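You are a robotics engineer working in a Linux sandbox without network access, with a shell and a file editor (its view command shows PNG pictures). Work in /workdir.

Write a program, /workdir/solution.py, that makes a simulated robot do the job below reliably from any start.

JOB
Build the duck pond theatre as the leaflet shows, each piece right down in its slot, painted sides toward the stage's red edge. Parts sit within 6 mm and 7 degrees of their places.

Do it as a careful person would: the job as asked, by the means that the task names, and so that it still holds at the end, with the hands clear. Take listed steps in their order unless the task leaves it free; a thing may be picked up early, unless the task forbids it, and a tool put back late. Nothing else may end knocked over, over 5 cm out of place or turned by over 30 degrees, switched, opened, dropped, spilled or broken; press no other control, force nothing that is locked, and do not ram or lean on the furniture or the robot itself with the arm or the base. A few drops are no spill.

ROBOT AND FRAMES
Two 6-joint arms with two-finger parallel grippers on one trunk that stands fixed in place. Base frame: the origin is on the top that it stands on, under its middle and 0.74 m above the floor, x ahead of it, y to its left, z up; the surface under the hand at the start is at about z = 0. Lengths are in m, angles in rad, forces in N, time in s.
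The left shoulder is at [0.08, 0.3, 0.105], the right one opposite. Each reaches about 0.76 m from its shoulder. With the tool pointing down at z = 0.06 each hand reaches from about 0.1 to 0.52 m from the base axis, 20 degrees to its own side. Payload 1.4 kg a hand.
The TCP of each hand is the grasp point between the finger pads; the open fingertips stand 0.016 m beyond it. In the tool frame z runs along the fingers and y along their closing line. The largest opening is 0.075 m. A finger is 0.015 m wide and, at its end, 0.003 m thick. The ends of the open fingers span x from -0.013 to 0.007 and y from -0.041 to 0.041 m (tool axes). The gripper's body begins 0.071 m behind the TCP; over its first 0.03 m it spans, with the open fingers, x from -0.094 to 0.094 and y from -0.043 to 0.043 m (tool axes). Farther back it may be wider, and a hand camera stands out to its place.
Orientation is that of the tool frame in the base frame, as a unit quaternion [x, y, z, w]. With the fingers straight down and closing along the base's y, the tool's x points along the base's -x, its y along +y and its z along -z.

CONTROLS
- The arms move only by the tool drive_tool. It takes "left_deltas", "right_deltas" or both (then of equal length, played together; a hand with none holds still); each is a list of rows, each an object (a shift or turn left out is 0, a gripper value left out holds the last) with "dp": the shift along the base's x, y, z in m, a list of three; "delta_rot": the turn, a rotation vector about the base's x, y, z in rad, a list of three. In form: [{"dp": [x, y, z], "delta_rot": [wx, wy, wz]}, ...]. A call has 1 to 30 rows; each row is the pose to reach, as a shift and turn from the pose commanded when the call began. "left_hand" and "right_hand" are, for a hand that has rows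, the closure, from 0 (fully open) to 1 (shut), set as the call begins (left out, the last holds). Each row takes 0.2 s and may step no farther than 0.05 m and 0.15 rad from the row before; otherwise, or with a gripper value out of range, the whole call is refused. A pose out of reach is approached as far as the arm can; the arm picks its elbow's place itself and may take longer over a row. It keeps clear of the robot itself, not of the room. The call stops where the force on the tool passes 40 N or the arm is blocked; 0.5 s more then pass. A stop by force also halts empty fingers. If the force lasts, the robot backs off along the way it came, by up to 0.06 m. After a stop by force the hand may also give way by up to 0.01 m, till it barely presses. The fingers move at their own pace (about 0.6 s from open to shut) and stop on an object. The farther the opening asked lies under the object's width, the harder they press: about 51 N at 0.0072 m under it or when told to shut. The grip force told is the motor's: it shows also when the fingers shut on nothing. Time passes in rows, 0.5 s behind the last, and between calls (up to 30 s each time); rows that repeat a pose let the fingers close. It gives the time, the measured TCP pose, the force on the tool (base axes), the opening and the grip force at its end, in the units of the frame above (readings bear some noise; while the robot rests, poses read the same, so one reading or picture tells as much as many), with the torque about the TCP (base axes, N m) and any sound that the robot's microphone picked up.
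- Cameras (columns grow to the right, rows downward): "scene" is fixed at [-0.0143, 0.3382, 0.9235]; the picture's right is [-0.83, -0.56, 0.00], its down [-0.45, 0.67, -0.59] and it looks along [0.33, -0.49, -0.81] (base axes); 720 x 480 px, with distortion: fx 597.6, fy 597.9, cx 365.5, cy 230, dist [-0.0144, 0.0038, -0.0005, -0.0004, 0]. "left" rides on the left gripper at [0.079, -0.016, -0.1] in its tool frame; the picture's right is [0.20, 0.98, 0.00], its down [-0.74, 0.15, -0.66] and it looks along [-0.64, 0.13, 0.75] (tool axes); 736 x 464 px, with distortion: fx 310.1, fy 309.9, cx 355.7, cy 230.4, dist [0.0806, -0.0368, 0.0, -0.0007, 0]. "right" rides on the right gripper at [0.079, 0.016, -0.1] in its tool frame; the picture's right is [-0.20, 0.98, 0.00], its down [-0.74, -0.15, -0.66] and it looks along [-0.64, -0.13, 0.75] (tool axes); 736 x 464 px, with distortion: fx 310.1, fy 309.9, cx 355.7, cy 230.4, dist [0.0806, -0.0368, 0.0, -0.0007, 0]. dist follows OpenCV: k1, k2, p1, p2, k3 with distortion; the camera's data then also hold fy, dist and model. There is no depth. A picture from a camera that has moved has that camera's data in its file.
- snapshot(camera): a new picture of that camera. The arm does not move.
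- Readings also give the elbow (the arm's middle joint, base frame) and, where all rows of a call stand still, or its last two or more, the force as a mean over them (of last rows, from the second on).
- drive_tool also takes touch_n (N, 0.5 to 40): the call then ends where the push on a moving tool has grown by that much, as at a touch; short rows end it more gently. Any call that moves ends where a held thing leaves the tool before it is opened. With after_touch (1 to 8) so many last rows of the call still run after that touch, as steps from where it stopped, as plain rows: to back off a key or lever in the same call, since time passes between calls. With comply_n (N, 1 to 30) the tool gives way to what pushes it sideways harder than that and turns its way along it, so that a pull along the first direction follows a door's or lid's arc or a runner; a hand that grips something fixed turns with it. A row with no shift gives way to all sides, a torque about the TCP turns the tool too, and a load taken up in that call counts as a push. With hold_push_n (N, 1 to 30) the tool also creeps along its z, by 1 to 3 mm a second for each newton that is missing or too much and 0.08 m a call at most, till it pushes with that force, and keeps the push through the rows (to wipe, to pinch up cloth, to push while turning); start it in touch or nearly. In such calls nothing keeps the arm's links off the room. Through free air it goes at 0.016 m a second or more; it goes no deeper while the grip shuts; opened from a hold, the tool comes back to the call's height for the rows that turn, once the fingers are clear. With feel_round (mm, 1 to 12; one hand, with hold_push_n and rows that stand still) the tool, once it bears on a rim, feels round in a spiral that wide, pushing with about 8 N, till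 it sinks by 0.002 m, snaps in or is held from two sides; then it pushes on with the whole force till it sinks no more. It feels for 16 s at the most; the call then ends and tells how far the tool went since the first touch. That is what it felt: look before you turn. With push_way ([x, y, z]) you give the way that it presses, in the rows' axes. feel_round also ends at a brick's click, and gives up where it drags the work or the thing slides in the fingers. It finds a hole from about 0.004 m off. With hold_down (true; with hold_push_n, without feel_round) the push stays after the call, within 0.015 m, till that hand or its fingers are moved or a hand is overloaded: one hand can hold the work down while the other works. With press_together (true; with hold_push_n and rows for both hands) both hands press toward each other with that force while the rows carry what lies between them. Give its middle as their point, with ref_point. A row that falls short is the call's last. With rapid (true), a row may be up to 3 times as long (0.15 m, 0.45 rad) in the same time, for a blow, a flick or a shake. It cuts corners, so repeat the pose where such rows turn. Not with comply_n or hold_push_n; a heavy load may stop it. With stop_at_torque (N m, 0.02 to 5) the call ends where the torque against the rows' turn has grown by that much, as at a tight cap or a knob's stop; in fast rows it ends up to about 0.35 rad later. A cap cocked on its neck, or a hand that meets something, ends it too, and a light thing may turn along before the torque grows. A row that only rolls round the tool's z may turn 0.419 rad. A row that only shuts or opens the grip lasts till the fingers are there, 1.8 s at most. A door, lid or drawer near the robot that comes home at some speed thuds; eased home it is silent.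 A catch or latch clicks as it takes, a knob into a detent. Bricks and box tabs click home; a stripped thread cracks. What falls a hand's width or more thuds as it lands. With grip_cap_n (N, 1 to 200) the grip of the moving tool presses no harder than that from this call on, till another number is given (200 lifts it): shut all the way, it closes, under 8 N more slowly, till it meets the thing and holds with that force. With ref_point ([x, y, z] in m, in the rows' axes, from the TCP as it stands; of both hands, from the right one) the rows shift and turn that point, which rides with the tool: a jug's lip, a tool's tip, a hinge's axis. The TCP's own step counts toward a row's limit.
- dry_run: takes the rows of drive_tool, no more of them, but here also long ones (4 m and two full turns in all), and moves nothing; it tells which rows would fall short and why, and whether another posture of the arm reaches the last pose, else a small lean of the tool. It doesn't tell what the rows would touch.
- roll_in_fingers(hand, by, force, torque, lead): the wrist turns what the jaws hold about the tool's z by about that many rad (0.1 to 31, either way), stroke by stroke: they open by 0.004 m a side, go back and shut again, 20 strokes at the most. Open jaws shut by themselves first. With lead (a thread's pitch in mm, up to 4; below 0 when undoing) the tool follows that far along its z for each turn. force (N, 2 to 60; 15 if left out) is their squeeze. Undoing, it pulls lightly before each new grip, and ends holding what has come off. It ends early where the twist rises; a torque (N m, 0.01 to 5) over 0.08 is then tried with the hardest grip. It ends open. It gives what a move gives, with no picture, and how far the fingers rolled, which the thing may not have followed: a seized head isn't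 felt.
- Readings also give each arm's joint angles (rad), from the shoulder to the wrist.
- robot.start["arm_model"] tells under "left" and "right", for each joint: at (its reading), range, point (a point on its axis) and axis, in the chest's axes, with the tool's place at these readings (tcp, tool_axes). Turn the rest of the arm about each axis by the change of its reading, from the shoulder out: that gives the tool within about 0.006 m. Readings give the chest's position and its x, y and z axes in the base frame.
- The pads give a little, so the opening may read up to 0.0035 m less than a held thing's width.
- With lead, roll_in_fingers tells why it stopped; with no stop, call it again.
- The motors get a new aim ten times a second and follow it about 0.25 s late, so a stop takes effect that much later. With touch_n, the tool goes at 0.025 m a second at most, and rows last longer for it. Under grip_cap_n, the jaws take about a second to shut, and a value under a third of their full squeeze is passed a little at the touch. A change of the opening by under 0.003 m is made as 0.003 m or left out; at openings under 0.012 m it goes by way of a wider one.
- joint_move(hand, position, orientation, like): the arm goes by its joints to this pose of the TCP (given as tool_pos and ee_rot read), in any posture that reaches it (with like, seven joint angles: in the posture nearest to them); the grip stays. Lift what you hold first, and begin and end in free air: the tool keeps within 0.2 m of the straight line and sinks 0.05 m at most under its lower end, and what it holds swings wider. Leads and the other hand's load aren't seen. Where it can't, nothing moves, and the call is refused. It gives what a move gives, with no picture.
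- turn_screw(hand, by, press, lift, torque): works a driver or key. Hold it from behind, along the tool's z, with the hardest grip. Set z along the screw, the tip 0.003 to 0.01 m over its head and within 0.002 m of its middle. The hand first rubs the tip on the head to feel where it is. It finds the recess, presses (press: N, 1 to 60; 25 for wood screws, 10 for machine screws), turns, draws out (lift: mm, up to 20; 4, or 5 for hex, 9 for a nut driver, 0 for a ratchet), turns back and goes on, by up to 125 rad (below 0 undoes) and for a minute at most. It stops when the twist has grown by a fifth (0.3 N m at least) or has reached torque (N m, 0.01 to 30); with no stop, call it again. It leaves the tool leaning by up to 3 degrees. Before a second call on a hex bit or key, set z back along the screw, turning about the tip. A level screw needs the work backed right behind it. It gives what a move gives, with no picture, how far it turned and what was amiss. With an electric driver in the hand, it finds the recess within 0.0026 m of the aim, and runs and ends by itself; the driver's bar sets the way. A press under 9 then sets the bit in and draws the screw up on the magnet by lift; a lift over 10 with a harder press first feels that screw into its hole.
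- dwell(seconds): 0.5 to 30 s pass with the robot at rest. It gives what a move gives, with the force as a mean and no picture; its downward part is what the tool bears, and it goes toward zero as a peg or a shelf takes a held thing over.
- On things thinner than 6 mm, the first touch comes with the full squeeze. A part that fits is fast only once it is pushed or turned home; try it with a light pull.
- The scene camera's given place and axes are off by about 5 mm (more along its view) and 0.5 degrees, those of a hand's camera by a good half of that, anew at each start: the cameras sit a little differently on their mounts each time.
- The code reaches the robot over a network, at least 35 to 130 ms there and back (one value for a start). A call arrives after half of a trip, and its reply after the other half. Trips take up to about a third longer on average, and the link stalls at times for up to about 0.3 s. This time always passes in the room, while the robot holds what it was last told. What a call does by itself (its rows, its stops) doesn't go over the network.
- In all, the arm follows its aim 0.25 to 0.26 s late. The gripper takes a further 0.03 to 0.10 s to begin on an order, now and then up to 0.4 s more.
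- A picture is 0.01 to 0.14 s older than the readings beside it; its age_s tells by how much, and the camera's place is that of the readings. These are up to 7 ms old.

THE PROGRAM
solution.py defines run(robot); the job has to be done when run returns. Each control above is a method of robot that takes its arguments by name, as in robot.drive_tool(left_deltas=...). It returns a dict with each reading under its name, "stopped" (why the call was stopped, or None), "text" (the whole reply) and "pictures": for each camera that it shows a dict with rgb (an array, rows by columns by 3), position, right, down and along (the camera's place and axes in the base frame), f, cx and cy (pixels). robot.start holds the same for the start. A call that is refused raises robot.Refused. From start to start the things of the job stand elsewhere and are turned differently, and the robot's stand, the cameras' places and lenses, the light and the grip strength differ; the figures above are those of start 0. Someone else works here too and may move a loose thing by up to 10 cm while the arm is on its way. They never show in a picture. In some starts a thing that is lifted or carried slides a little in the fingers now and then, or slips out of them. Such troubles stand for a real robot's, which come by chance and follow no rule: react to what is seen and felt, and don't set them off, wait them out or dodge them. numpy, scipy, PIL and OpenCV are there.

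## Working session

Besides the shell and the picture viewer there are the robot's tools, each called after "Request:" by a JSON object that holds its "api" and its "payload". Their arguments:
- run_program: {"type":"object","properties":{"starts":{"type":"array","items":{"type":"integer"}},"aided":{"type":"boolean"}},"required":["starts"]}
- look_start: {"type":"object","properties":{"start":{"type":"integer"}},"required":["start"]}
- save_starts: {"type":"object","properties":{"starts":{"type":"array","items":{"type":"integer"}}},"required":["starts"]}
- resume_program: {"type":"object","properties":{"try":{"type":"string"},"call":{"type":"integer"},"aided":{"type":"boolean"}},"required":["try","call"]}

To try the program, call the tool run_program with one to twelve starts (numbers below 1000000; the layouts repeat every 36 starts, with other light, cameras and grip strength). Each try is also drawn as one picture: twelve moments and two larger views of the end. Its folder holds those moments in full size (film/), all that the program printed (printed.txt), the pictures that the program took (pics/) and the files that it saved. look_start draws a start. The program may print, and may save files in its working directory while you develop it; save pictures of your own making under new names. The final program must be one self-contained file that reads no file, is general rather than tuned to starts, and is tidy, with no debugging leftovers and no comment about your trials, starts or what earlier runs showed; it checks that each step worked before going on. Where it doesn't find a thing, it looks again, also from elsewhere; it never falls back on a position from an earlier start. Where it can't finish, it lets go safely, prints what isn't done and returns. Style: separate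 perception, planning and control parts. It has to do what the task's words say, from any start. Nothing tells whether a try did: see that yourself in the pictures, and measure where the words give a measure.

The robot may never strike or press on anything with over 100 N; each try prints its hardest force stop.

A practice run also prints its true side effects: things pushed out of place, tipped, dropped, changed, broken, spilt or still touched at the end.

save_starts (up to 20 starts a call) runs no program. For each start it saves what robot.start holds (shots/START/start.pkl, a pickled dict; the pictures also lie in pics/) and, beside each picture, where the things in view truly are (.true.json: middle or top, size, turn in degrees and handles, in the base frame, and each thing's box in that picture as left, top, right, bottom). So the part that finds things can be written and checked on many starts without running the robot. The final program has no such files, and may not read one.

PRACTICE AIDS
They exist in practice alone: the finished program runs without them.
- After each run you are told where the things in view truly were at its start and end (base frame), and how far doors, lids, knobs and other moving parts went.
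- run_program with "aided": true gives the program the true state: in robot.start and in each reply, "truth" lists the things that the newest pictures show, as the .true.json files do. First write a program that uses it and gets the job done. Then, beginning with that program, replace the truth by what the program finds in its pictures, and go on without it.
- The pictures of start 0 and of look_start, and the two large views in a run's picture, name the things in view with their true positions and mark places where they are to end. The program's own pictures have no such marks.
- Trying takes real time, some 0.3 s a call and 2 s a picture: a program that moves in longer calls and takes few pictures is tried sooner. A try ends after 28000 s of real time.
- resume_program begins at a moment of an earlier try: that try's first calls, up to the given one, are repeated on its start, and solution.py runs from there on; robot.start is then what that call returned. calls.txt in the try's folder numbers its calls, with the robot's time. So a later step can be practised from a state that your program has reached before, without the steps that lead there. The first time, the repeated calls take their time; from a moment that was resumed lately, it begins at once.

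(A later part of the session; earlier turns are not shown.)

```bash
cd /workdir && cat src/p4_edges.py src/p8_control.py; cat dev/t95.py
```

```text
# ======================================================================================
# Perception: fitting the model's edges to pictures
# ======================================================================================


def tones(colours):
    """Colours in a space where shade counts for little and hue for much."""
    logs = np.log(colours + np.float32(25))
    return logs - np.float32(0.25) * (logs[..., :1] + logs[..., 1:2] + logs[..., 2:])


class View:
    """A picture, its lens, the pose of its camera in the board's frame, how far off the robot covers each pixel,
    and the fingers as they stood."""

    def __init__(self, picture):
        self.image = np.asarray(picture["rgb"], np.float32)
        self.size = np.array(self.image.shape[1::-1])
        self.focal = np.array([picture["f"], picture.get("fy", picture["f"])])
        self.centre = np.array([picture["cx"], picture["cy"]])
        self.lens = np.array(picture.get("dist", np.zeros(5)), float)
        axes = Rotation.from_matrix(np.c_[picture["right"], picture["down"], picture["along"]]).as_matrix()
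        self.told = pose(picture["position"], axes)
        self.pose = self.told.copy()
        self.cover = np.full(self.image.shape[:2], np.inf, np.float32)
        self.fingers, self._slopes = [], {}

    def pixels(self, local):
        x, y = (local[..., :2] / np.maximum(local[..., 2:], 1e-3)).T
        k1, k2, p1, p2, k3 = self.lens
        r = np.minimum(x * x + y * y, 2.4)
        gain = 1 + r * (k1 + r * (k2 + r * k3))
        bent = np.stack([x * gain + 2 * p1 * x * y + p2 * (r + 2 * x * x),
                         y * gain + 2 * p2 * x * y + p1 * (r + 2 * y * y)]).T
        return bent * self.focal + self.centre

    def project(self, points):
        return self.pixels(carry(inverse(self.pose), points))

    def pixel_rates(self, points):
        """How the points' pixels change as they move, n x 2 x 3."""
        here = self.project(points)
        return np.stack([(self.project(points + step) - here) / 1e-5 for step in np.eye(3) * 1e-5], axis=2)

    def rays(self, pixels):
        matrix = np.array([[self.focal[0], 0, self.centre[0]], [0, self.focal[1], self.centre[1]], [0, 0, 1]])
        flat = cv2.undistortPoints(np.asarray(pixels, float).reshape(-1, 1, 2), matrix, self.lens)[:, 0]
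        return unit(np.c_[flat, np.ones(len(flat))]) @ self.pose[:3, :3].T

    def shows(self, points, border=4):
        local = carry(inverse(self.pose), points)
        pixels = self.pixels(local)
        shown = (local[:, 2] > 0.02) & (pixels > border).all(1) & (pixels < self.size - 1 - border).all(1)
        cells = pixels[shown].astype(int)
        shown[shown] = local[shown, 2] < self.cover[cells[:, 1], cells[:, 0]]
        return shown

    def cover_with(self, centres, radii):
        local = carry(inverse(self.pose), centres)
        for index in np.argsort(-local[:, 2]):
            spot, radius = local[index], radii[index]
            way = unit(spot)
            sideways = unit(np.cross(way, (0.1, 1, 0)))
            rim = spot + 1.1 * radius * ellipse(0, 0, 1) @ np.array([sideways, np.cross(way, sideways)])
            if rim[:, 2].max() > 0.01 and way[2] > 0.15:
                rim[:, 2] = np.maximum(rim[:, 2], 0.01)
                outline = cv2.convexHull(self.pixels(rim).astype(np.int32))
                cv2.fillConvexPoly(self.cover, outline, float(spot[2] - radius))

    def colours(self, pixels):
        grid = np.asarray(pixels, np.float32).reshape(len(pixels), -1, 2)
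        found = cv2.remap(self.image, grid[..., 0], grid[..., 1], cv2.INTER_LINEAR, borderMode=cv2.BORDER_REPLICATE)
        return found.reshape(*np.shape(pixels)[:-1], 3)

    def slopes(self, blur, pixels):
        """Gradients of the tones along columns and rows, scaled so that a step's peak is its height."""
        stride = max(1, int(blur / 2))
        if blur not in self._slopes:
            gradients = np.gradient(cv2.GaussianBlur(tones(self.image), (0, 0), blur), axis=(1, 0))
            self._slopes[blur] = np.float16(np.concatenate(gradients, axis=2)[::stride, ::stride] * 2.5 * blur)
        cells = np.clip(np.rint(pixels / stride).astype(int), 0, (self.size - 1) // stride)
        return np.float32(self._slopes[blur][cells[..., 1], cells[..., 0]])


def floor(origin, rays):
    """Where rays meet the table's plane; far off for those that do not sink."""
    return origin + rays * origin[2] / np.maximum(-rays[:, 2:], 1e-4)


def trace(origin, rays, bodies, shrink=0.0):
    """The distance to the first body along each ray, and the colour expected there."""
    reach = np.full(len(rays), np.inf)
    on_table = (np.abs(floor(origin, rays)[:, :2]) < TABLE_REACH * MM).all(1)
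    colours = np.where(on_table[:, None], TABLE, WALL).astype(float)
    for body in bodies:
        start, ways = carry(inverse(body.pose), origin), rays @ body.pose[:3, :3]
        middle, radius = (body.shape.low + body.shape.high) / 2, np.linalg.norm(body.shape.high - body.shape.low) / 2
        offset = middle - start
        near = np.flatnonzero(offset @ offset - np.maximum(ways @ offset, 0) ** 2 < (radius + MM) ** 2)
        for solid in body.shape.solids if len(near) else ():
            hit, distance, colour = solid.cast(start, ways[near], shrink, body.pose[2, :3])
            nearer = distance < reach[near[hit]]
            hit = near[hit[nearer]]
            reach[hit], colours[hit] = distance[nearer], colour[nearer]
    return reach, colours


class Edges:
    """The edge points of a body that a view should show, with the step in tone expected across each."""
    LEAST_STEP = 0.12

    def __init__(self, view, body, scene, pitch=4.0):
        self.view, self.body = view, body
        shape, eye = body.shape, view.pose[:3, 3]
        points = carry(body.pose, shape.points)
        first, second = np.einsum("nfc,nc->fn", shape.facets, unit(shape.points - carry(inverse(body.pose), eye)))
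        grazed = (first != 0) & (second == 0) & (first > -0.16)
        chosen = np.flatnonzero(view.shows(points) & (first * second <= 0) & ~grazed)
        along = view.project(points[chosen] + shape.directions[chosen] @ body.pose[:3, :3].T * shape.SPACING)
        along -= view.project(points[chosen])
        dense = shape.rank[chosen] < np.linalg.norm(along, axis=1) / pitch
        for finger in view.fingers:
            dense &= finger.shape.distance(carry(inverse(finger.pose), points[chosen])) > 1.5 * MM
        chosen, along = chosen[dense], unit(along[dense])
        lengths = np.linalg.norm(points[chosen] - eye, axis=1)
        clear = trace(eye, unit(points[chosen] - eye), scene, 0.3 * MM)[0] > lengths - 0.5 * MM
        chosen, along, lengths = chosen[clear], along[clear], lengths[clear]
        normals, steps = np.c_[-along[:, 1], along[:, 0]], np.zeros((len(chosen), 3))
        if len(chosen):
            pixels = view.project(points[chosen])
            sides = tones(trace(eye, view.rays(np.r_[pixels + 1.3 * normals, pixels - 1.3 * normals]), scene)[1])
            steps = sides[:len(chosen)] - sides[len(chosen):]
        strong = np.linalg.norm(steps, axis=1) > self.LEAST_STEP
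        self.index, self.normals = chosen[strong], normals[strong]
        self.heights, self.tints = np.linalg.norm(steps[strong], axis=1), unit(steps[strong])
        self.tolerances = np.hypot(0.9, 0.25 * MM * view.focal[0] / lengths[strong])
        self.found = self.strengths = self.misses = self.clarity = None

    def __len__(self):
        return len(self.index)

    def points(self):
        return carry(self.body.pose, self.body.shape.points[self.index])

    def search(self, span, most=4):
        """Finds the likeliest real edges along each point's normal, within span pixels."""
        offsets = np.arange(-span - 1, span + 1.01, 0.5)
        pixels = self.view.project(self.points())
        line = pixels[:, None] + offsets[:, None] * self.normals[:, None]
        along = np.c_[self.normals[:, 1], -self.normals[:, 0]][:, None]
        profile = sum(self.view.colours(line + side * along) for side in (-1, 0, 1)) / 3
        close = profile[:, np.abs(offsets) <= 1.5]
        bright, unglared = (close.max((1, 2)) - 40) / 50, (250 - close.min((1, 2))) / 25
        self.clarity = np.clip([bright, unglared, (self.heights - 0.1) / 0.15], 0, 1).prod(0)
        plain, steps = (p[:, 3:] + p[:, 2:-1] - p[:, 1:-2] - p[:, :-3] for p in (profile, tones(profile)))
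        sizes = np.linalg.norm(steps, axis=2)
        matching = np.einsum("nkc,nc->nk", steps, self.tints) / (sizes + 1e-6)
        plain = np.linalg.norm(plain - 0.5 * plain.mean(2, keepdims=True), axis=2)
        response = np.where(matching > 0.3, np.sqrt(np.abs(matching)) * plain, 0)
        before, here, after = response[:, :-2], response[:, 1:-1], response[:, 2:]
        peak = (here >= before) & (here > after) & (before > 0) & (after > 0)
        strength = np.clip((sizes[:, 1:-1] - 0.02) / (0.3 * self.heights[:, None] + 0.03), 0, 1)
        strength *= peak * np.clip(1.4 * matching[:, 1:-1], 0, 1)
        places = offsets[2:-3] + 0.25 + 0.25 * (before - after) / np.minimum(before - 2 * here + after, -1e-6)
        best = np.argsort(-strength + 0.01 * np.abs(offsets[2:-3]), axis=1)[:, :most]
        self.strengths = np.take_along_axis(strength, best, 1)
        places = np.where(self.strengths > 0, np.take_along_axis(places, best, 1), 0)
        self.found = places + (pixels * self.normals).sum(1)[:, None]

    def weigh(self, width):
        """Each point's distance to its best edge at this width of doubt, and its weight."""
        gaps = self.found - (self.view.project(self.points()) * self.normals).sum(1)[:, None]
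        weights = self.strengths / (1 + (gaps / width) ** 2) ** 2
        best = weights.argmax(1)[:, None]
        gaps, strengths = np.take_along_axis(gaps, best, 1)[:, 0], np.take_along_axis(self.strengths, best, 1)[:, 0]
        self.misses = np.where(strengths > 0.2, np.abs(gaps) / self.tolerances, np.inf)
        return gaps, weights.max(1)


class Fit:
    """Moves the loose cameras and bodies, within their joint covariance, till the model's edges meet the pictures'."""
    NOISE, GOOD = 0.9, 0.55

    def __init__(self, views, targets, scene, loose, covariance):
        self.views, self.targets, self.scene, self.loose = views, targets, scene, loose
        self.start = [thing.pose.copy() for thing in loose]
        values, vectors = np.linalg.eigh(covariance)
        kept = values > 1e-14
        self.root = vectors[:, kept] * np.sqrt(values[kept])
        self.state = np.zeros(kept.sum())
        self.information = np.eye(kept.sum())
        self.sets = []

    def _place(self, state):
        self.state = state
        for thing, start, step in zip(self.loose, self.start, (self.root @ state).reshape(-1, 6)):
            thing.pose = nudged(start, step)

    def _sample(self, pitch):
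        sets = (Edges(view, body, self.scene + view.fingers, pitch) for view in self.views for body in self.targets)
        self.sets = [edges for edges in sets if len(edges)]

    def _rates(self, edges):
        points = edges.points()
        rates = edges.view.pixel_rates(points)
        full = np.zeros((len(points), 2, len(self.root)))
        for place, thing in enumerate(self.loose):
            sign = 1 if thing is edges.body else -1 if thing is edges.view else 0
            if sign:
                arms = (points - thing.pose[:3, 3])[:, None]
                full[:, :, 6 * place:6 * place + 6] = sign * np.concatenate([rates, np.cross(arms, rates)], axis=2)
        return full @ self.root

    def hunt(self, rng, draws=500):
        """A random search that narrows down on the best overlap of the edges, from blurred to sharp."""
        width = np.eye(len(self.state)) * 1.3
        for _ in range(9):
            self._sample(9.0)
            if not self.sets:
                return
            rates = [self._rates(edges) for edges in self.sets]
            doubts = [np.linalg.norm(np.einsum("nc,ncp->np", edges.normals, rate) @ width, axis=1)
                      for edges, rate in zip(self.sets, rates)]
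            doubt = max(np.percentile(each, 75) * min(1, len(each) / 10) for each in doubts)
            if doubt < 1.6:
                return
            blur = min((1.5, 2.5, 4.0, 7.0), key=lambda b: abs(b - 0.35 * doubt))
            centre = np.zeros(len(self.state))
            for _ in range(2):
                steps = centre + rng.standard_normal((draws, len(self.state))) @ width.T
                steps[0] = centre
                scores = self._overlap(rates, doubts, steps, blur, rng) - 0.002 * np.square(self.state + steps).sum(1)
                best = steps[np.argsort(-scores)[:draws // 25]]
                weights = np.linspace(1, 0.1, len(best)) ** 3
                centre = weights @ best / weights.sum()
                width = np.linalg.cholesky(0.7 * np.cov(best.T).reshape(width.shape) + 0.18 * width @ width.T)
            self._place(self.state + centre)

    def _overlap(self, rates, doubts, steps, blur, rng):
        """How well the edges meet those of the pictures after each step, judged mainly by those that are in doubt."""
        total, count, shares = np.zeros(len(steps)), 0, [np.minimum(doubt / (2 * blur), 1) ** 2 for doubt in doubts]
        for edges, rate, share in zip(self.sets, rates, shares):
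            some = rng.random(len(edges)) < share * min(1, 350 / sum(map(np.sum, shares)))
            view = edges.view
            pixels = view.project(edges.points()[some]) + np.einsum("ncp,sp->snc", rate[some], steps)
            pattern = (edges.normals[some, :, None] * edges.tints[some, None]).reshape(-1, 6)
            slopes = view.slopes(blur, pixels)
            match = np.einsum("snk,nk->sn", slopes, pattern)
            match = np.maximum(match, 0) ** 2 / (np.linalg.norm(slopes, axis=2) + 1e-6)
            total += np.tanh(match / (0.4 * edges.heights[some] + 0.04)).sum(1)
            count += some.sum()
        return total / max(count, 1)

    def refine(self, stages=((7, (4.0, 2.5, 1.6)), (3, (1.2, 0.8, 0.8)))):
        for span, widths in stages:
            self._sample(4.0)
            for edges in self.sets:
                edges.search(span)
            across = [np.einsum("nc,ncp->np", edges.normals, self._rates(edges)) for edges in self.sets]
            for width in np.repeat(widths, 2):
                self.information, pull = np.eye(len(self.state)), -self.state
                for edges, rates in zip(self.sets, across):
                    gaps, weights = edges.weigh(width)
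                    weighted = rates.T * weights / max(self.NOISE, width) ** 2
                    self.information = self.information + weighted @ rates
                    pull = pull + weighted @ gaps
                self._place(self.state + np.linalg.solve(self.information, pull))
        for edges in self.sets:
            edges.weigh(1.0)
        return self

    def reject(self, bodies):
        """Counts the edges that these bodies have met as those of something else."""
        for edges in self.sets:
            if edges.body in bodies:
                edges.misses[:] = np.inf

    def covariance(self):
        return self.root @ np.linalg.solve(self.information, self.root.T)

    def support(self, body=None, view=None):
        """How many edge points should show clearly, and the share that lie on a real edge."""
        sets = [edges for edges in self.sets if body in (None, edges.body) and view in (None, edges.view)]
        count = sum(edges.clarity.sum() for edges in sets)
        return count, float(sum(edges.clarity[edges.misses < 1].sum() for edges in sets) / max(count, 1))

    def lead(self, body=None, view=None):
        """How many more of them lie on a real edge than a good fit needs."""
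        count, share = self.support(body, view)
        return count * (share - self.GOOD)
# ======================================================================================
# Control
# ======================================================================================


class Trouble(Exception):
    """A step did not work."""


def damped_step(rates, wanted, chosen):
    """The step of the chosen joints that comes nearest to the wanted change."""
    rates = rates * chosen
    return np.linalg.solve(rates.T @ rates + 1e-4 * np.eye(6), rates.T @ wanted)


class Arm:
    """Drives one arm. A moving joint trails its command by a lead that grows with its load. A resting joint sticks
    till the command is half as far ahead again, so small steps are made by swings that fade out round the aim."""
    LEAD = np.array([0.0045, 0.003, 0.013, 0.008, 0.008, 0.0085])
    LEAD_PER_LOAD = np.array([0, 0.0018, 0, 0.008, 0.018, 0])
    BIAS = np.array([0, -0.002, -0.002, -0.0023, -0.0007, 0])
    SWINGS = np.repeat([1.9, -1.7, 1.5, -1.3, 1.1, -0.9], 2)
    SHOULDER = np.eye(6)[1]

    def __init__(self, robot, hand, belief):
        self.robot, self.hand, self.belief, self.chain = robot, hand, belief, CHAINS[hand]
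        belief.note(robot.start)
        self.command, self.adrift, self.way_back = self.reading, True, []
        self.extra = {way: np.zeros(6) for way in (1, 0, -1)}

    @property
    def reading(self):
        return self.belief.readings[self.hand]

    @property
    def gap(self):
        return self.belief.gaps[self.hand]

    @property
    def tool(self):
        return self.belief.tool(self.hand)

    def _friction(self, q):
        return self.LEAD + self.LEAD_PER_LOAD * np.abs(self.chain.load(q))

    def _lead(self, q, ways):
        return self.BIAS + ways * self._friction(q) + np.abs(ways) * np.where(ways > 0, self.extra[1], self.extra[-1])

    def _learn(self, ways):
        """Corrects the leads of the joints that have just moved freely these ways."""
        surprise = self.command - self.reading - self._lead(self.reading, ways)
        for way in (1, -1):
            self.extra[way] += 0.4 * np.where(ways == way, np.clip(surprise, -0.006, 0.006), 0)

    def anchor(self):
        """Makes the present pose the commanded one, which the robot does not tell. Near the other arm it may refuse."""
        q = np.clip(self.reading, self.chain.LOW + 0.01, self.chain.HIGH - 0.01)
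        tool = self.chain.tool(q)
        with contextlib.suppress(self.robot.Refused):
            self.belief.note(self.robot.joint_move(
                hand=self.hand, position=tool[:3, 3].tolist(), like=np.insert(q, 2, 0).tolist(),
                orientation=Rotation.from_matrix(tool[:3, :3]).as_quat().tolist()))
            self.command, self.adrift = q, False

    def send(self, commands, **options):
        """Plays commanded joint angles, one set a row; a step that is too long for a row takes several."""
        rows = [self.command]
        for q in np.clip(commands, self.chain.LOW + 0.004, self.chain.HIGH - 0.004):
            step = difference(self.chain.tool(q), self.chain.tool(rows[-1]))
            count = int(max(np.linalg.norm(step[:3]) / 0.044, np.linalg.norm(step[3:]) / 0.135)) + 1
            rows += list(np.linspace(rows[-1], q, count + 1)[1:])
        for first in range(1, len(rows), 30):
            part, origin = rows[first:first + 30], self.chain.tool(self.command)
            steps = [difference(tool, origin) for tool in self.chain.tool(part)]
            deltas = [{"dp": step[:3].tolist(), "delta_rot": step[3:].tolist()} for step in steps]
            reply = self.robot.drive_tool(**{self.hand + "_deltas": deltas}, **options)
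            self.belief.note(reply)
            if reply["stopped"] or "out of reach" in reply["text"]:
                self.command, self.adrift = self.reading, True
                self.way_back = rows[np.linalg.norm(np.array(rows) - self.reading, axis=1).argmin()::-1]
                raise Trouble("the %s arm stopped: %s" % (self.hand, reply["stopped"] or "out of reach"))
            self.command = part[-1]

    def back_off(self):
        """After a stop, goes back a little along the way it came."""
        rows, self.way_back = self.way_back, []
        here = self.chain.tool(self.reading)[:3, 3]
        rows = list(itertools.takewhile(lambda q: np.linalg.norm(self.chain.tool(q)[:3, 3] - here) < 0.05, rows))
        if rows:
            self.send(rows)

    def grip(self, gap, rows=4, force=200):
        closure = float(np.clip(1 - gap / WIDEST_GAP, 0, 1))
        self.send([self.command] * rows, grip_cap_n=force, **{self.hand + "_hand": closure})

    def travel(self, space, path):
        """Follows a path of true joint angles, slowly where there is little room."""
        self.extra = {way: 0.6 * extra for way, extra in self.extra.items()}
        rows = []
        for a, b in zip(path, path[1:]):
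            q = np.linspace(a, b, 60)
            tools = self.chain.tool(q)
            shift = np.linalg.norm(np.diff(tools[:, :3, 3], axis=0), axis=1)
            swing = np.linalg.norm(np.diff(tools[:, :3, :3], axis=0), axis=(1, 2)) / np.sqrt(2)
            pace = np.clip(0.9 * minimum_filter1d(space.clearance(q), 9)[1:], 0.007, 0.032)
            times = np.r_[0, np.cumsum(np.maximum(shift, 0.26 * swing) / pace)]
            marks = np.interp(np.linspace(0, times[-1], int(times[-1]) + 2)[1:], times, np.linspace(0, 1, 60))
            q, ways = a + (b - a) * np.r_[marks, 1, 1][:, None], np.sign(b - a)
            rows += list(q - self.belief.joint_errors(self.hand, q, ways) + self._lead(q, ways))
        self.send(rows + rows[-1:])
        self.belief.ways[self.hand] = ways

    def glide(self, tool, pace=0.006):
        """Moves the tool in a straight line to a pose in the board's frame. Tells the ways of the joints that slid."""
        start, before = self.tool, self.reading
        step = difference(tool, start)
        count = int(max(np.linalg.norm(step[:3]), 0.2 * np.linalg.norm(step[3:])) / pace) + 1
        line = np.array([nudged(start, step * part) for part in np.linspace(0, 1, count + 1)])
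        path = self.chain.solve(inverse(self.belief.stand(self.hand)) @ line)
        if np.isnan(path).any():
            raise Trouble("the %s arm does not reach" % self.hand)
        ways, rows = self.belief.ways[self.hand].copy(), []
        moving = np.abs(path - path[0]).max(0) > 0.15 * self._friction(before)
        for last, q in zip(path, path[1:]):
            ways = np.where(moving & (np.abs(q - last) > 1e-4), np.sign(q - last), ways)
            aim = q - self.belief.joint_errors(self.hand, q - (path[0] - before), ways)
            rows.append(np.where(moving, aim + self._lead(aim, np.sign(ways)), before + self.BIAS))
        self.send([rows[0] - 0.8 * moving * (path[1] - path[0])] + rows + rows[-1:] * 2)
        return np.where(moving & (ways * (self.reading - before) > 0.004), np.sign(ways), 0)

    def rates(self, point):
        """How a frame that rides with the tool shifts and turns with each joint, in the board's frame."""
        q, stand = self.belief.joints(self.hand), self.belief.stand(self.hand)
        moved = stand @ self.chain.tool(q + 1e-5 * np.eye(6)) @ point
        return np.array([difference(frame, self.tool @ point) for frame in moved]).T / 1e-5

    def trim(self, aim, weights, point=np.eye(4)):
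        """One correction of a frame that rides with the tool: a glide if it is far from the aim, else a small step
        by as few joints as serve."""
        miss = difference(self.tool @ point, aim)
        if np.linalg.norm(weights @ miss) > 0.006:
            self._learn(self.glide(aim @ inverse(point)))
            SAY("settle", difference(self.tool @ point, aim), "glide")
            return
        rates, friction, wanted = self.rates(point), self._friction(self.reading), -weights @ miss
        weighted = weights @ rates
        scatter = np.square(0.16 * friction * np.linalg.norm(weighted, axis=0)) + (0.005 * friction) ** 2
        steps = [damped_step(weighted, wanted, np.array(chosen)) for chosen in itertools.product((0, 1), repeat=6)][1:]
        step = min(steps, key=lambda s: np.square(weighted @ s - wanted).sum() + scatter[s != 0].sum() + 3e-4 * s @ s)
        swing = (step != 0) * friction * np.where(np.abs(rates[2]) > 0.1, np.sign(rates[2]), np.sign(step))
        ways = np.where(step == 0, self.belief.ways[self.hand], 0)
        middle = self.belief.joints(self.hand) + step - self.belief.joint_errors(self.hand, self.reading, ways)
        self.send(middle + self.BIAS + (step != 0) * self.extra[0] + np.r_[self.SWINGS, 0][:, None] * swing)
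        self.extra[0] += 0.4 * (step != 0) * np.clip(middle - self.reading, -0.005, 0.005)
        self.belief.shake(self.hand, ways, step != 0)
        SAY("settle", difference(self.tool @ point, aim), "%.2f>%.2f" % (np.linalg.norm(wanted) / MM, np.linalg.norm(weights @ difference(self.tool @ point, aim)) / MM), step / MM)

    def settle(self, aim, weights, tolerance, tries):
        for _ in range(tries):
            if np.linalg.norm(weights @ difference(self.tool, aim)) > tolerance:
                self.trim(aim, weights)

    def plunge(self, angle):
        """Lowers the tool by the shoulder alone, so that it keeps to one arc however the joint slips."""
        rest, lead = self.reading + self.BIAS, self._friction(self.reading)
        self.send(rest + self.SHOULDER * (lead + angle * np.array([0, 0.4, 0.7, 1, 1])[:, None]))
import sys; sys.path.insert(0,'/workdir/dev')
import lib
from lib import *
lib.SAY=lambda *a:None
F='/workdir/runs/033_start972010/pics/'
def pic(n):
    f=glob.glob(F+'%03d_*.json'%n)[0]; d=json.load(open(f)); d['rgb']=cv2.imread(f[:-4]+'png')[...,::-1]; return f.split('_')[-1][:-5],d
def joints(h,d): return CHAINS[h].solve(View(d).told@inverse(CHAINS[h].mount))
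class R:
    def snapshot(s,camera): return {'pictures':{camera:s.p[camera]}}
r=R(); w=World(); b=w.belief; e=Eyes(r,w)
def js(n): return json.load(open(F+n+'.json'))|{'rgb':cv2.imread(F+n+'.png')[...,::-1]}
r.p={c:js('000_'+c) for c in ('scene','left','right')}
for h in HANDS: b.read(h,joints(h,r.p[h]),0.075)
e.find_board('scene')
for h in HANDS: e.calibrate_mount(h)
nums=sorted(int(os.path.basename(f).split('_')[0]) for f in glob.glob(F+'*.json'))
b0=None; w.pieces['arch'].lost=True
for n in [k for k in nums if 8<k<int(sys.argv[1])]:
    c,d=pic(n); r.p[c]=d
    if c!='scene': b.read(other(c),Builder.PARKED,0.014); b.read(c,joints(c,d),0.012)
    if n>150: b.loosen('board',spread(0.003,0.003,0,0,0,0.006))
    if n>100: w.pieces['sky'].lost or b.reset('sky',World.IN_SLOT,w.pieces['sky'].part.seat,'stage')
    s=e.examine(e.view(c))
    if n<150: b0=b['board']
    if n>140 and s: print('%d%s%s'%(n,c[0],''.join('TF'[not v] for v in s.values())),*np.round(difference(b['board'],b0)[[0,1,5]]*1000).astype(int),end='; ',flush=True)
```

View /workdir/pics/a.png

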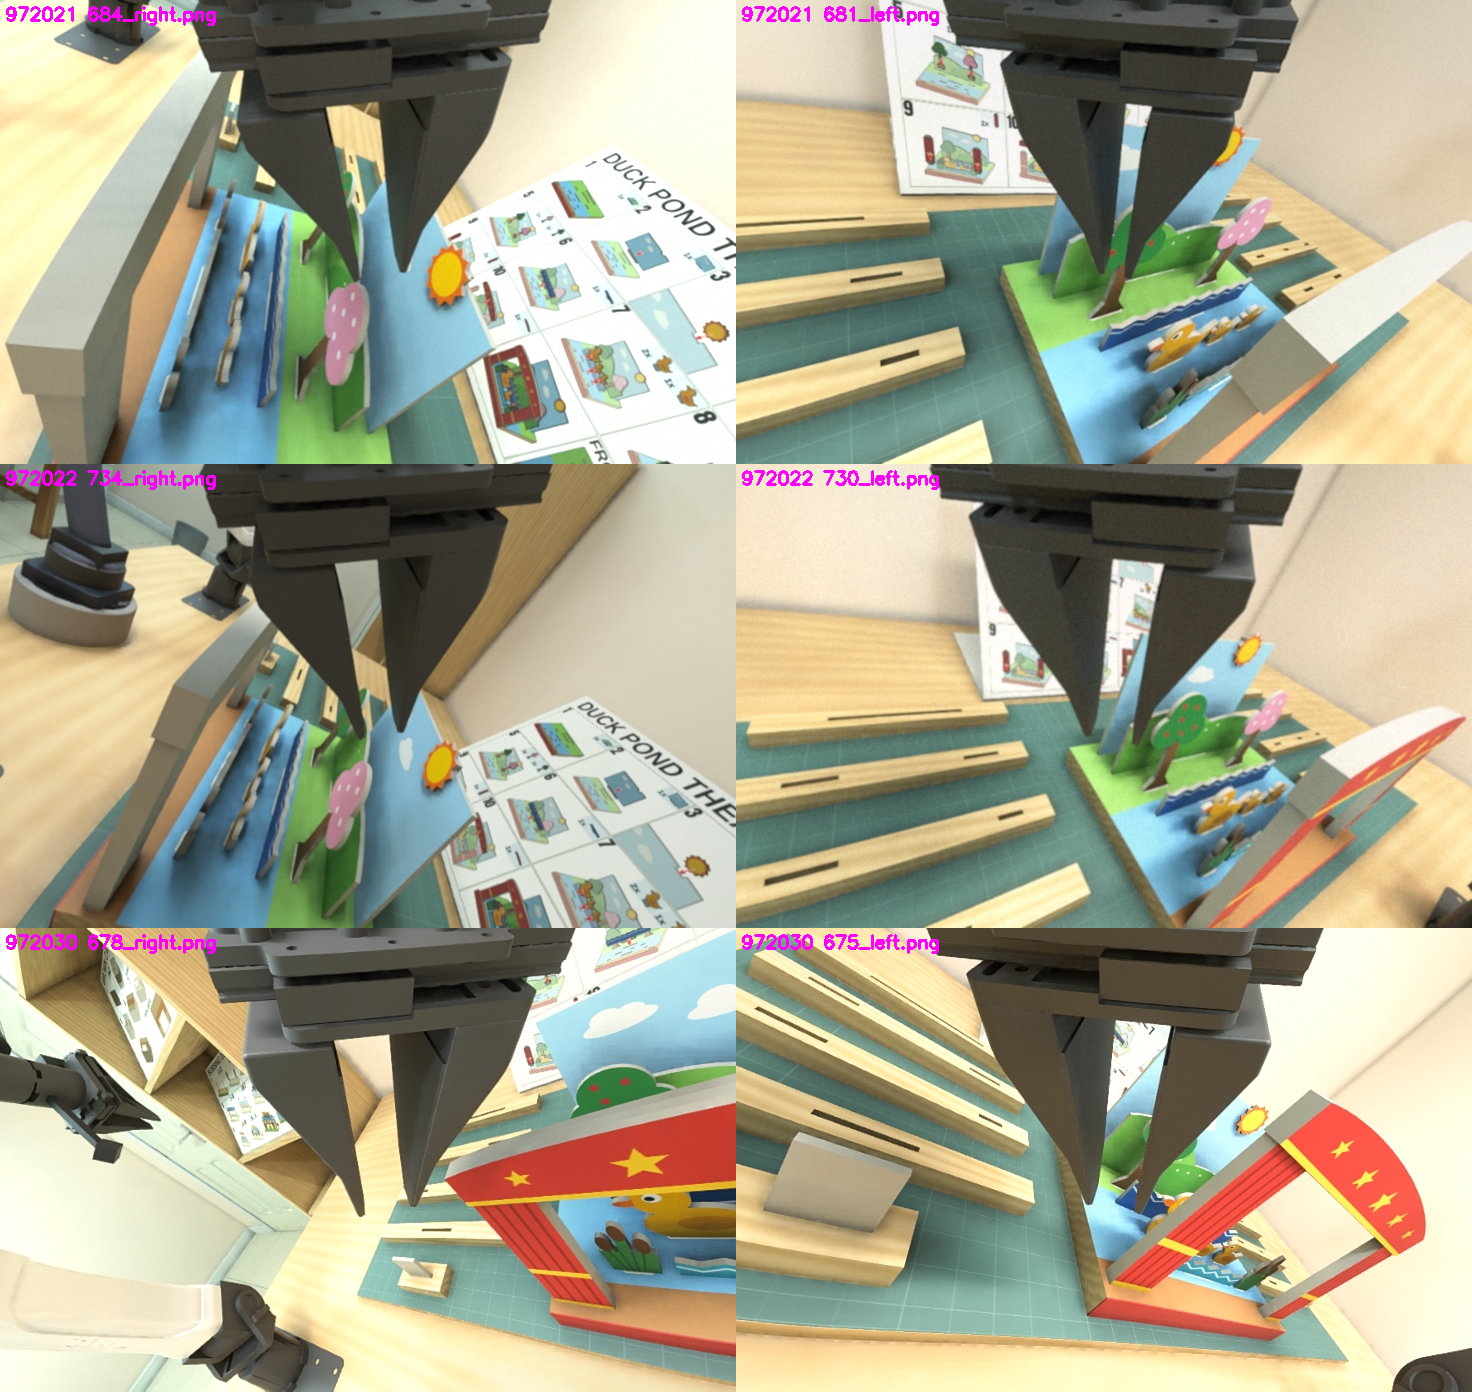

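```bash
cd /workdir && cat dev/rig.py dev/lib.py dev/sol_full.py dev/build.py; ls runs/033_start972010; cat runs/033_start972010/printed.txt | head -20; sed -n 150,185p runs/033_start972010/calls.txt
```

```text
"""dev harness: logs calls, draws fits"""
import lib
from lib import *
import traceback
class Spy:
    def __init__(s,robot): s.r=robot; s.Refused=robot.Refused; s.start=robot.start; s.n=0; s.log=[]; s.last=robot.start; s.b=None; s.t=0; s.pics={}
    def __getattr__(s,name):
        def call(**kw):
            t=time.time(); r=getattr(s.r,name)(**kw); s.n+=1; s.t+=time.time()-t
            if name!='snapshot':
                s.last=r
                if r.get('stopped') or 'out of reach' in r['text']: both('!!',s.n,name,r.get('stopped'),[l for l in r['text'].split('\n') if ':' not in l[:24]])
            else:
                s.pics[kw['camera']]=(s.n,r['pictures'][kw['camera']]); os.makedirs('fits',exist_ok=True); cv2.imwrite('fits/%04d.png'%s.n,r['pictures'][kw['camera']]['rgb'][...,::-1],[16,1])
            s.log.append((name,kw,{k:v for k,v in r.items() if k not in('pictures','text')})); return r
        return call
S=dict(spy=None,views=[],quiet=False)
def log(*a,flush=True):
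    with open('full.txt','a') as f: print(*a,file=f)
def both(*a,**k):
    log(*a); print(*a,**k)
lib.print=both
def SAY(tag,*a):
    log('  [%d] %s'%(S['spy'].n,tag),*[np.array2string(x*1000,precision=1) if isinstance(x,np.ndarray) and x.shape==(6,) and i==0 else np.array2string(x,precision=1) if isinstance(x,np.ndarray) else x for i,x in enumerate(a)],flush=True)
def REPORT(fit,attempt):
    spy=S['spy']; v=fit.views[0]; b=spy.b; n=spy.pics[v.camera][0]
    sup=[fit.support(t) for t in fit.targets]; d=(fit.root@fit.state).reshape(-1,6)*1000
    txt='%d %s %s'%(n,v.camera,' '.join('%s:%d/%.2f'%(getattr(t,'name','b')[:5],*x) for t,x in zip(fit.targets,sup)))
    if getattr(fit,'jolts',None): txt+=' J:'+','.join(t.name[:5] for t in fit.jolts)
    log('    look',txt,' '.join(np.array2string(x,precision=1).replace('  ',' ') for x in d))
    os.makedirs('fits',exist_ok=True)
    if not os.path.exists('fits/%04d.jpg'%n): cv2.imwrite('fits/%04d.jpg'%n,draw(v,fit.sets,2,flip=v.camera!='scene',text=txt,hid=True)[...,::-1],[1,75])
    be=b.belief; pic=spy.pics[v.camera][1]
    S['views'].append(dict(n=n,merit=getattr(fit,'merit',0),camera=v.camera,pose=v.pose.copy(),sup=sup,readings=dict(be.readings),gaps=dict(be.gaps),ways={k:x.copy() for k,x in be.ways.items()},
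        commands={h:a.command for h,a in b.arms.items()},pieces={k:p.pose.copy() for k,p in b.world.pieces.items()},stage=b.world.stage.pose.copy(),carriers=dict(be.carriers),targets=[getattr(t,'name',None) for t in fit.targets],
        tools={h:be.tool(h) for h in HANDS} if 'board' in be.blocks else None,pic={k:x for k,x in pic.items() if k!='rgb'}))
lib.SAY=SAY; lib.REPORT=REPORT
def rigged(job):
    def run(robot):
        spy=S['spy']=Spy(robot); t=time.time()
        try:
            spy.b=b=Builder(spy); job(b,spy)
        except Exception: traceback.print_exc(file=sys.stdout)
        finally:
            print('calls',spy.n,'real %.0f'%(time.time()-t),'in calls %.0f'%spy.t,'cpu %.0f'%time.process_time(),'MB',__import__('resource').getrusage(0).ru_maxrss//1024)
            pickle.dump(dict(log=spy.log,views=S['views']),open('log.pkl','wb'))
    return run
def folder(run,st='*'): return sorted(glob.glob('/workdir/runs/%03d_start%s'%(run,st)))[0]
class Pic(dict):
    def __missing__(s,k):
        if k!='rgb': raise KeyError(k)
        return cv2.imread(s.path)[...,::-1]
def load(run,st='*'):
    f=folder(run,st); d=pickle.load(open(f+'/log.pkl','rb'))
    for v in d['views']:
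        if 'rgb' in v['pic']: v['pic']['rgb']=cv2.imdecode(v['pic']['rgb'],1)
        else: v['pic']=Pic(v['pic']); v['pic'].path=f+'/fits/%04d.png'%v['n']
    return d
def checkpoint(b,tag):
    os.makedirs('state',exist_ok=True)
    pickle.dump(dict(belief=b.belief.__dict__,lost={p.name:p.lost for p in b.world.things},arms={h:(a.command,a.extra,a.adrift,a.way_back) for h,a in b.arms.items()}),open('state/%04d.pkl'%S['spy'].n,'wb'))
    log('== [%d] %s t=%.0f cpu=%.0f'%(S['spy'].n,tag,S['spy'].last['time_s'],time.process_time()),flush=True)
    pickle.dump(dict(log=S['spy'].log,views=S['views']),open('log.pkl','wb'))
def restore(b,run,st,n):
    d=pickle.load(open(folder(run,st)+'/state/%04d.pkl'%n,'rb')); b.belief.__dict__.update(d['belief'])
    for p in b.world.things: p.lost=d['lost'][p.name]
    for h,a in b.arms.items(): a.command,a.extra,a.adrift,a.way_back=d['arms'][h]
    b.world.update()
def STEP(b,p):
    S['width']=thickness(p); checkpoint(b,p.name)
    if S['spy'].n>S.get('limit',900): raise SystemError('call limit')
lib.STEP=STEP
import os; os.environ["OPENBLAS_NUM_THREADS"]=os.environ["OMP_NUM_THREADS"]="1"
import glob,pickle,json,os,sys,time
_src="".join(open(f).read()+"\n\n" for f in sorted(glob.glob("/workdir/src/p*.py")))
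if open('/workdir/dev/_all.py').read()!=_src: open('/workdir/dev/_all.py','w').write(_src)
exec(compile(_src,'/workdir/dev/_all.py','exec'))
np.set_printoptions(precision=4,suppress=True,linewidth=180)
def save(n,im): cv2.imwrite('/workdir/pics/'+n+'.png',np.ascontiguousarray(np.clip(im,0,255).astype(np.uint8)[...,::-1]))
def start(n): return pickle.load(open(f'/workdir/shots/{n}/start.pkl','rb'))
def truth(n): return json.load(open(f'/workdir/shots/{n}/pics/000_scene.true.json'))['things']
def stage_xy(n):
    t=[x for x in truth(n) if x['name']=='sky flat'][0]['centre']
    return np.array([t[0]-0.182,t[1]-0.267])
def draw(view,sets,sc=1,flip=True,text='',hid=True):
    im=view.image.copy()
    if hid: m=view.cover<9; im[m]=im[m]*0.75+[0,0,40]
    im=cv2.resize(im,None,fx=sc,fy=sc,interpolation=cv2.INTER_CUBIC); im=np.clip(im,0,255).astype(np.uint8)
    for e in sets:
        if e.view is not view: continue
        px=view.project(e.points()); m=e.misses if e.misses is not None else np.zeros(len(e))
        for p,k in zip(px,m):
            cv2.circle(im,tuple(np.round(((p+.5)*sc-.5)*16).astype(int)),14,(0,0,255) if k<1 else (255,0,0),-1,cv2.LINE_AA,4)
    if flip: im=np.ascontiguousarray(im[::-1,::-1])
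    cv2.putText(im,text,(5,18),0,0.55,(255,0,255),2)
    return im
def grid(ims,cols):
    ims=[cv2.resize(i,ims[0].shape[1::-1]) for i in ims]
    while len(ims)%cols: ims.append(ims[0]*0)
    return np.vstack([np.hstack(ims[i:i+cols]) for i in range(0,len(ims),cols)])
def ortho(view,o,u,v,w,h,scene=None):
    j,i=np.meshgrid(np.arange(w),np.arange(h))
    P=(np.array(o)+j[...,None]*np.array(u)+i[...,None]*np.array(v)).reshape(-1,3)
    m=view.project(P).reshape(h,w,2).astype(np.float32); ok=view.shows(P,1).reshape(h,w)
    return cv2.remap(view.image,m[...,0],m[...,1],cv2.INTER_CUBIC),ok
FITS=[]
def REPORT(fit,attempt): FITS.append(fit)
class Still:
    def __init__(s,st): s.start=st
    def snapshot(s,camera): return s.start
def reads(belief,r):
    for h in HANDS: belief.read(h,CHAINS[h].solve(pose(r[h+'_tool_pos'],Rotation.from_quat(r[h+'_ee_rot']).as_matrix())),r[h+'_finger_gap'])
import sys; sys.path.insert(0,'/workdir/dev')
from rig import *
def job(b,spy):
    if b.attempt(b.prepare,tries=3): b.build()
    checkpoint(b,'end'); b.attempt(b.finish,tries=3); print('UNFINISHED',[p.name for p in b.world.unfinished()])
run=rigged(job)
import glob,re,ast,sys
src="\n\n".join(open(f).read().strip()+"\n" for f in sorted(glob.glob("/workdir/src/p*.py")))
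tree=ast.parse(src); drop=set()
for node in ast.walk(tree):
    if isinstance(node,ast.Expr) and any(getattr(n,'id','') in('SAY','REPORT','STEP') for n in ast.walk(node)):
        drop|=set(range(node.lineno,node.end_lineno+1))
out="".join(l for k,l in enumerate(src.splitlines(True),1) if k not in drop)
compile(out,'solution','exec'); open(sys.argv[1] if len(sys.argv)>1 else '/workdir/solution.py','w').write(out); print(len(out.splitlines()),'lines')
calls.txt
film
film.png
pics
printed.txt
solution.py
A step failed: no way for the fingers to the hill
A step failed: the hill is not where it was
A step failed: the hill is not where it was
A step failed: the mother duck is not where it was
A step failed: the second duckling is not where it was
A step failed: no way to grasp the second duckling
A step failed: the second duckling is not to be found
A step failed: the second duckling is not to be found
A step failed: no way to grasp the second duckling
A step failed: the second duckling is not to be found
A step failed: the second duckling is not to be found
A step failed: the second duckling is not to be found
A step failed: the second duckling is not to be found
A step failed: the second duckling is not to be found
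A step failed: the second duckling is not to be found
A step failed: no way to grasp the second duckling
A step failed: the second duckling is not to be found
A step failed: the second duckling is not to be found
A step failed: no way to grasp the second duckling
A step failed: the second duckling is not to be found
150 350.9 s snapshot
151 351.1 s snapshot
152 353.0 s dwell
153 353.0 s snapshot
154 354.9 s dwell
155 354.9 s snapshot
156 356.8 s dwell
157 362.1 s drive_tool
158 362.2 s snapshot
159 365.4 s drive_tool
160 365.5 s snapshot
161 368.9 s drive_tool
162 370.9 s drive_tool
163 372.5 s drive_tool
164 376.1 s drive_tool
165 382.8 s drive_tool
166 383.8 s drive_tool
167 391.6 s drive_tool
168 392.3 s drive_tool
169 398.7 s drive_tool
170 398.8 s snapshot
171 399.1 s snapshot
172 403.8 s drive_tool
173 403.8 s snapshot
174 405.5 s drive_tool
175 412.6 s drive_tool
176 414.4 s drive_tool
177 420.4 s drive_tool
178 420.4 s snapshot
179 421.0 s snapshot
180 425.7 s drive_tool
181 425.8 s snapshot
182 427.5 s drive_tool
183 434.8 s drive_tool
184 437.0 s drive_tool
185 442.6 s drive_tool
```

```bash
cd /workdir && ls runs/033_start972010/pics/*.png | xargs -n1 basename | sort -n | awk -F_ '$1>120 && $1<200' | tr '\n' ' '; echo; sed -n 118,150p runs/033_start972010/calls.txt | tr '\n' ';'; echo; for r in 029 031 032; do echo run $r; grep -c "fixture missed" runs/${r}_*/full.txt 2>/dev/null| tr '\n' ' '; echo; done; grep -h "fixture missed" runs/03[12]_*/full.txt | head -30; ls runs | cut -c1-3 | sort | uniq -c | tail -12
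```

```text
121_right.png 123_right.png 125_right.png 129_left.png 130_right.png 132_left.png 133_right.png 135_left.png 136_right.png 138_left.png 139_right.png 143_left.png 144_right.png 147_left.png 148_right.png 152_left.png 157_right.png 159_right.png 167_right.png 168_left.png 173_left.png 174_right.png 181_left.png 182_right.png 184_right.png 187_right.png 190_left.png 192_left.png 
118 252.7 s snapshot;119 254.3 s drive_tool;120 257.5 s drive_tool;121 257.6 s snapshot;122 258.0 s snapshot;123 264.7 s drive_tool;124 269.7 s drive_tool;125 269.8 s snapshot;126 277.8 s drive_tool;127 284.8 s drive_tool;128 285.9 s drive_tool;129 286.1 s snapshot;130 290.3 s drive_tool;131 290.3 s snapshot;132 294.5 s drive_tool;133 297.5 s drive_tool;134 300.6 s drive_tool;135 302.6 s drive_tool;136 305.2 s drive_tool;137 307.0 s drive_tool;138 307.0 s snapshot;139 307.7 s snapshot;140 316.5 s drive_tool;141 320.3 s drive_tool;142 325.8 s drive_tool;143 325.9 s snapshot;144 327.7 s snapshot;145 329.5 s drive_tool;146 336.6 s drive_tool;147 342.8 s drive_tool;148 350.1 s drive_tool;149 350.8 s drive_tool;150 350.9 s snapshot;
run 029
runs/029_start699990/full.txt:0 runs/029_start699993/full.txt:0 runs/029_start699997/full.txt:0 runs/029_start699999/full.txt:0 runs/029_start700000/full.txt:0 runs/029_start700005/full.txt:0 runs/029_start700009/full.txt:0 runs/029_start700010/full.txt:0 runs/029_start700012/full.txt:0 
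run 031

run 032
runs/032_start936000/full.txt:0 runs/032_start936002/full.txt:0 runs/032_start936004/full.txt:0 runs/032_start936009/full.txt:0 runs/032_start936012/full.txt:0 runs/032_start936013/full.txt:0 runs/032_start936021/full.txt:0 runs/032_start936022/full.txt:0 runs/032_start936026/full.txt:0 runs/032_start936028/full.txt:0 runs/032_start936034/full.txt:0 runs/032_start936035/full.txt:0 
     10 019
     12 020
      8 021
     10 025
      1 026
     10 027
      8 028
      9 029
     10 030
     10 031
     12 032
     12 033
```

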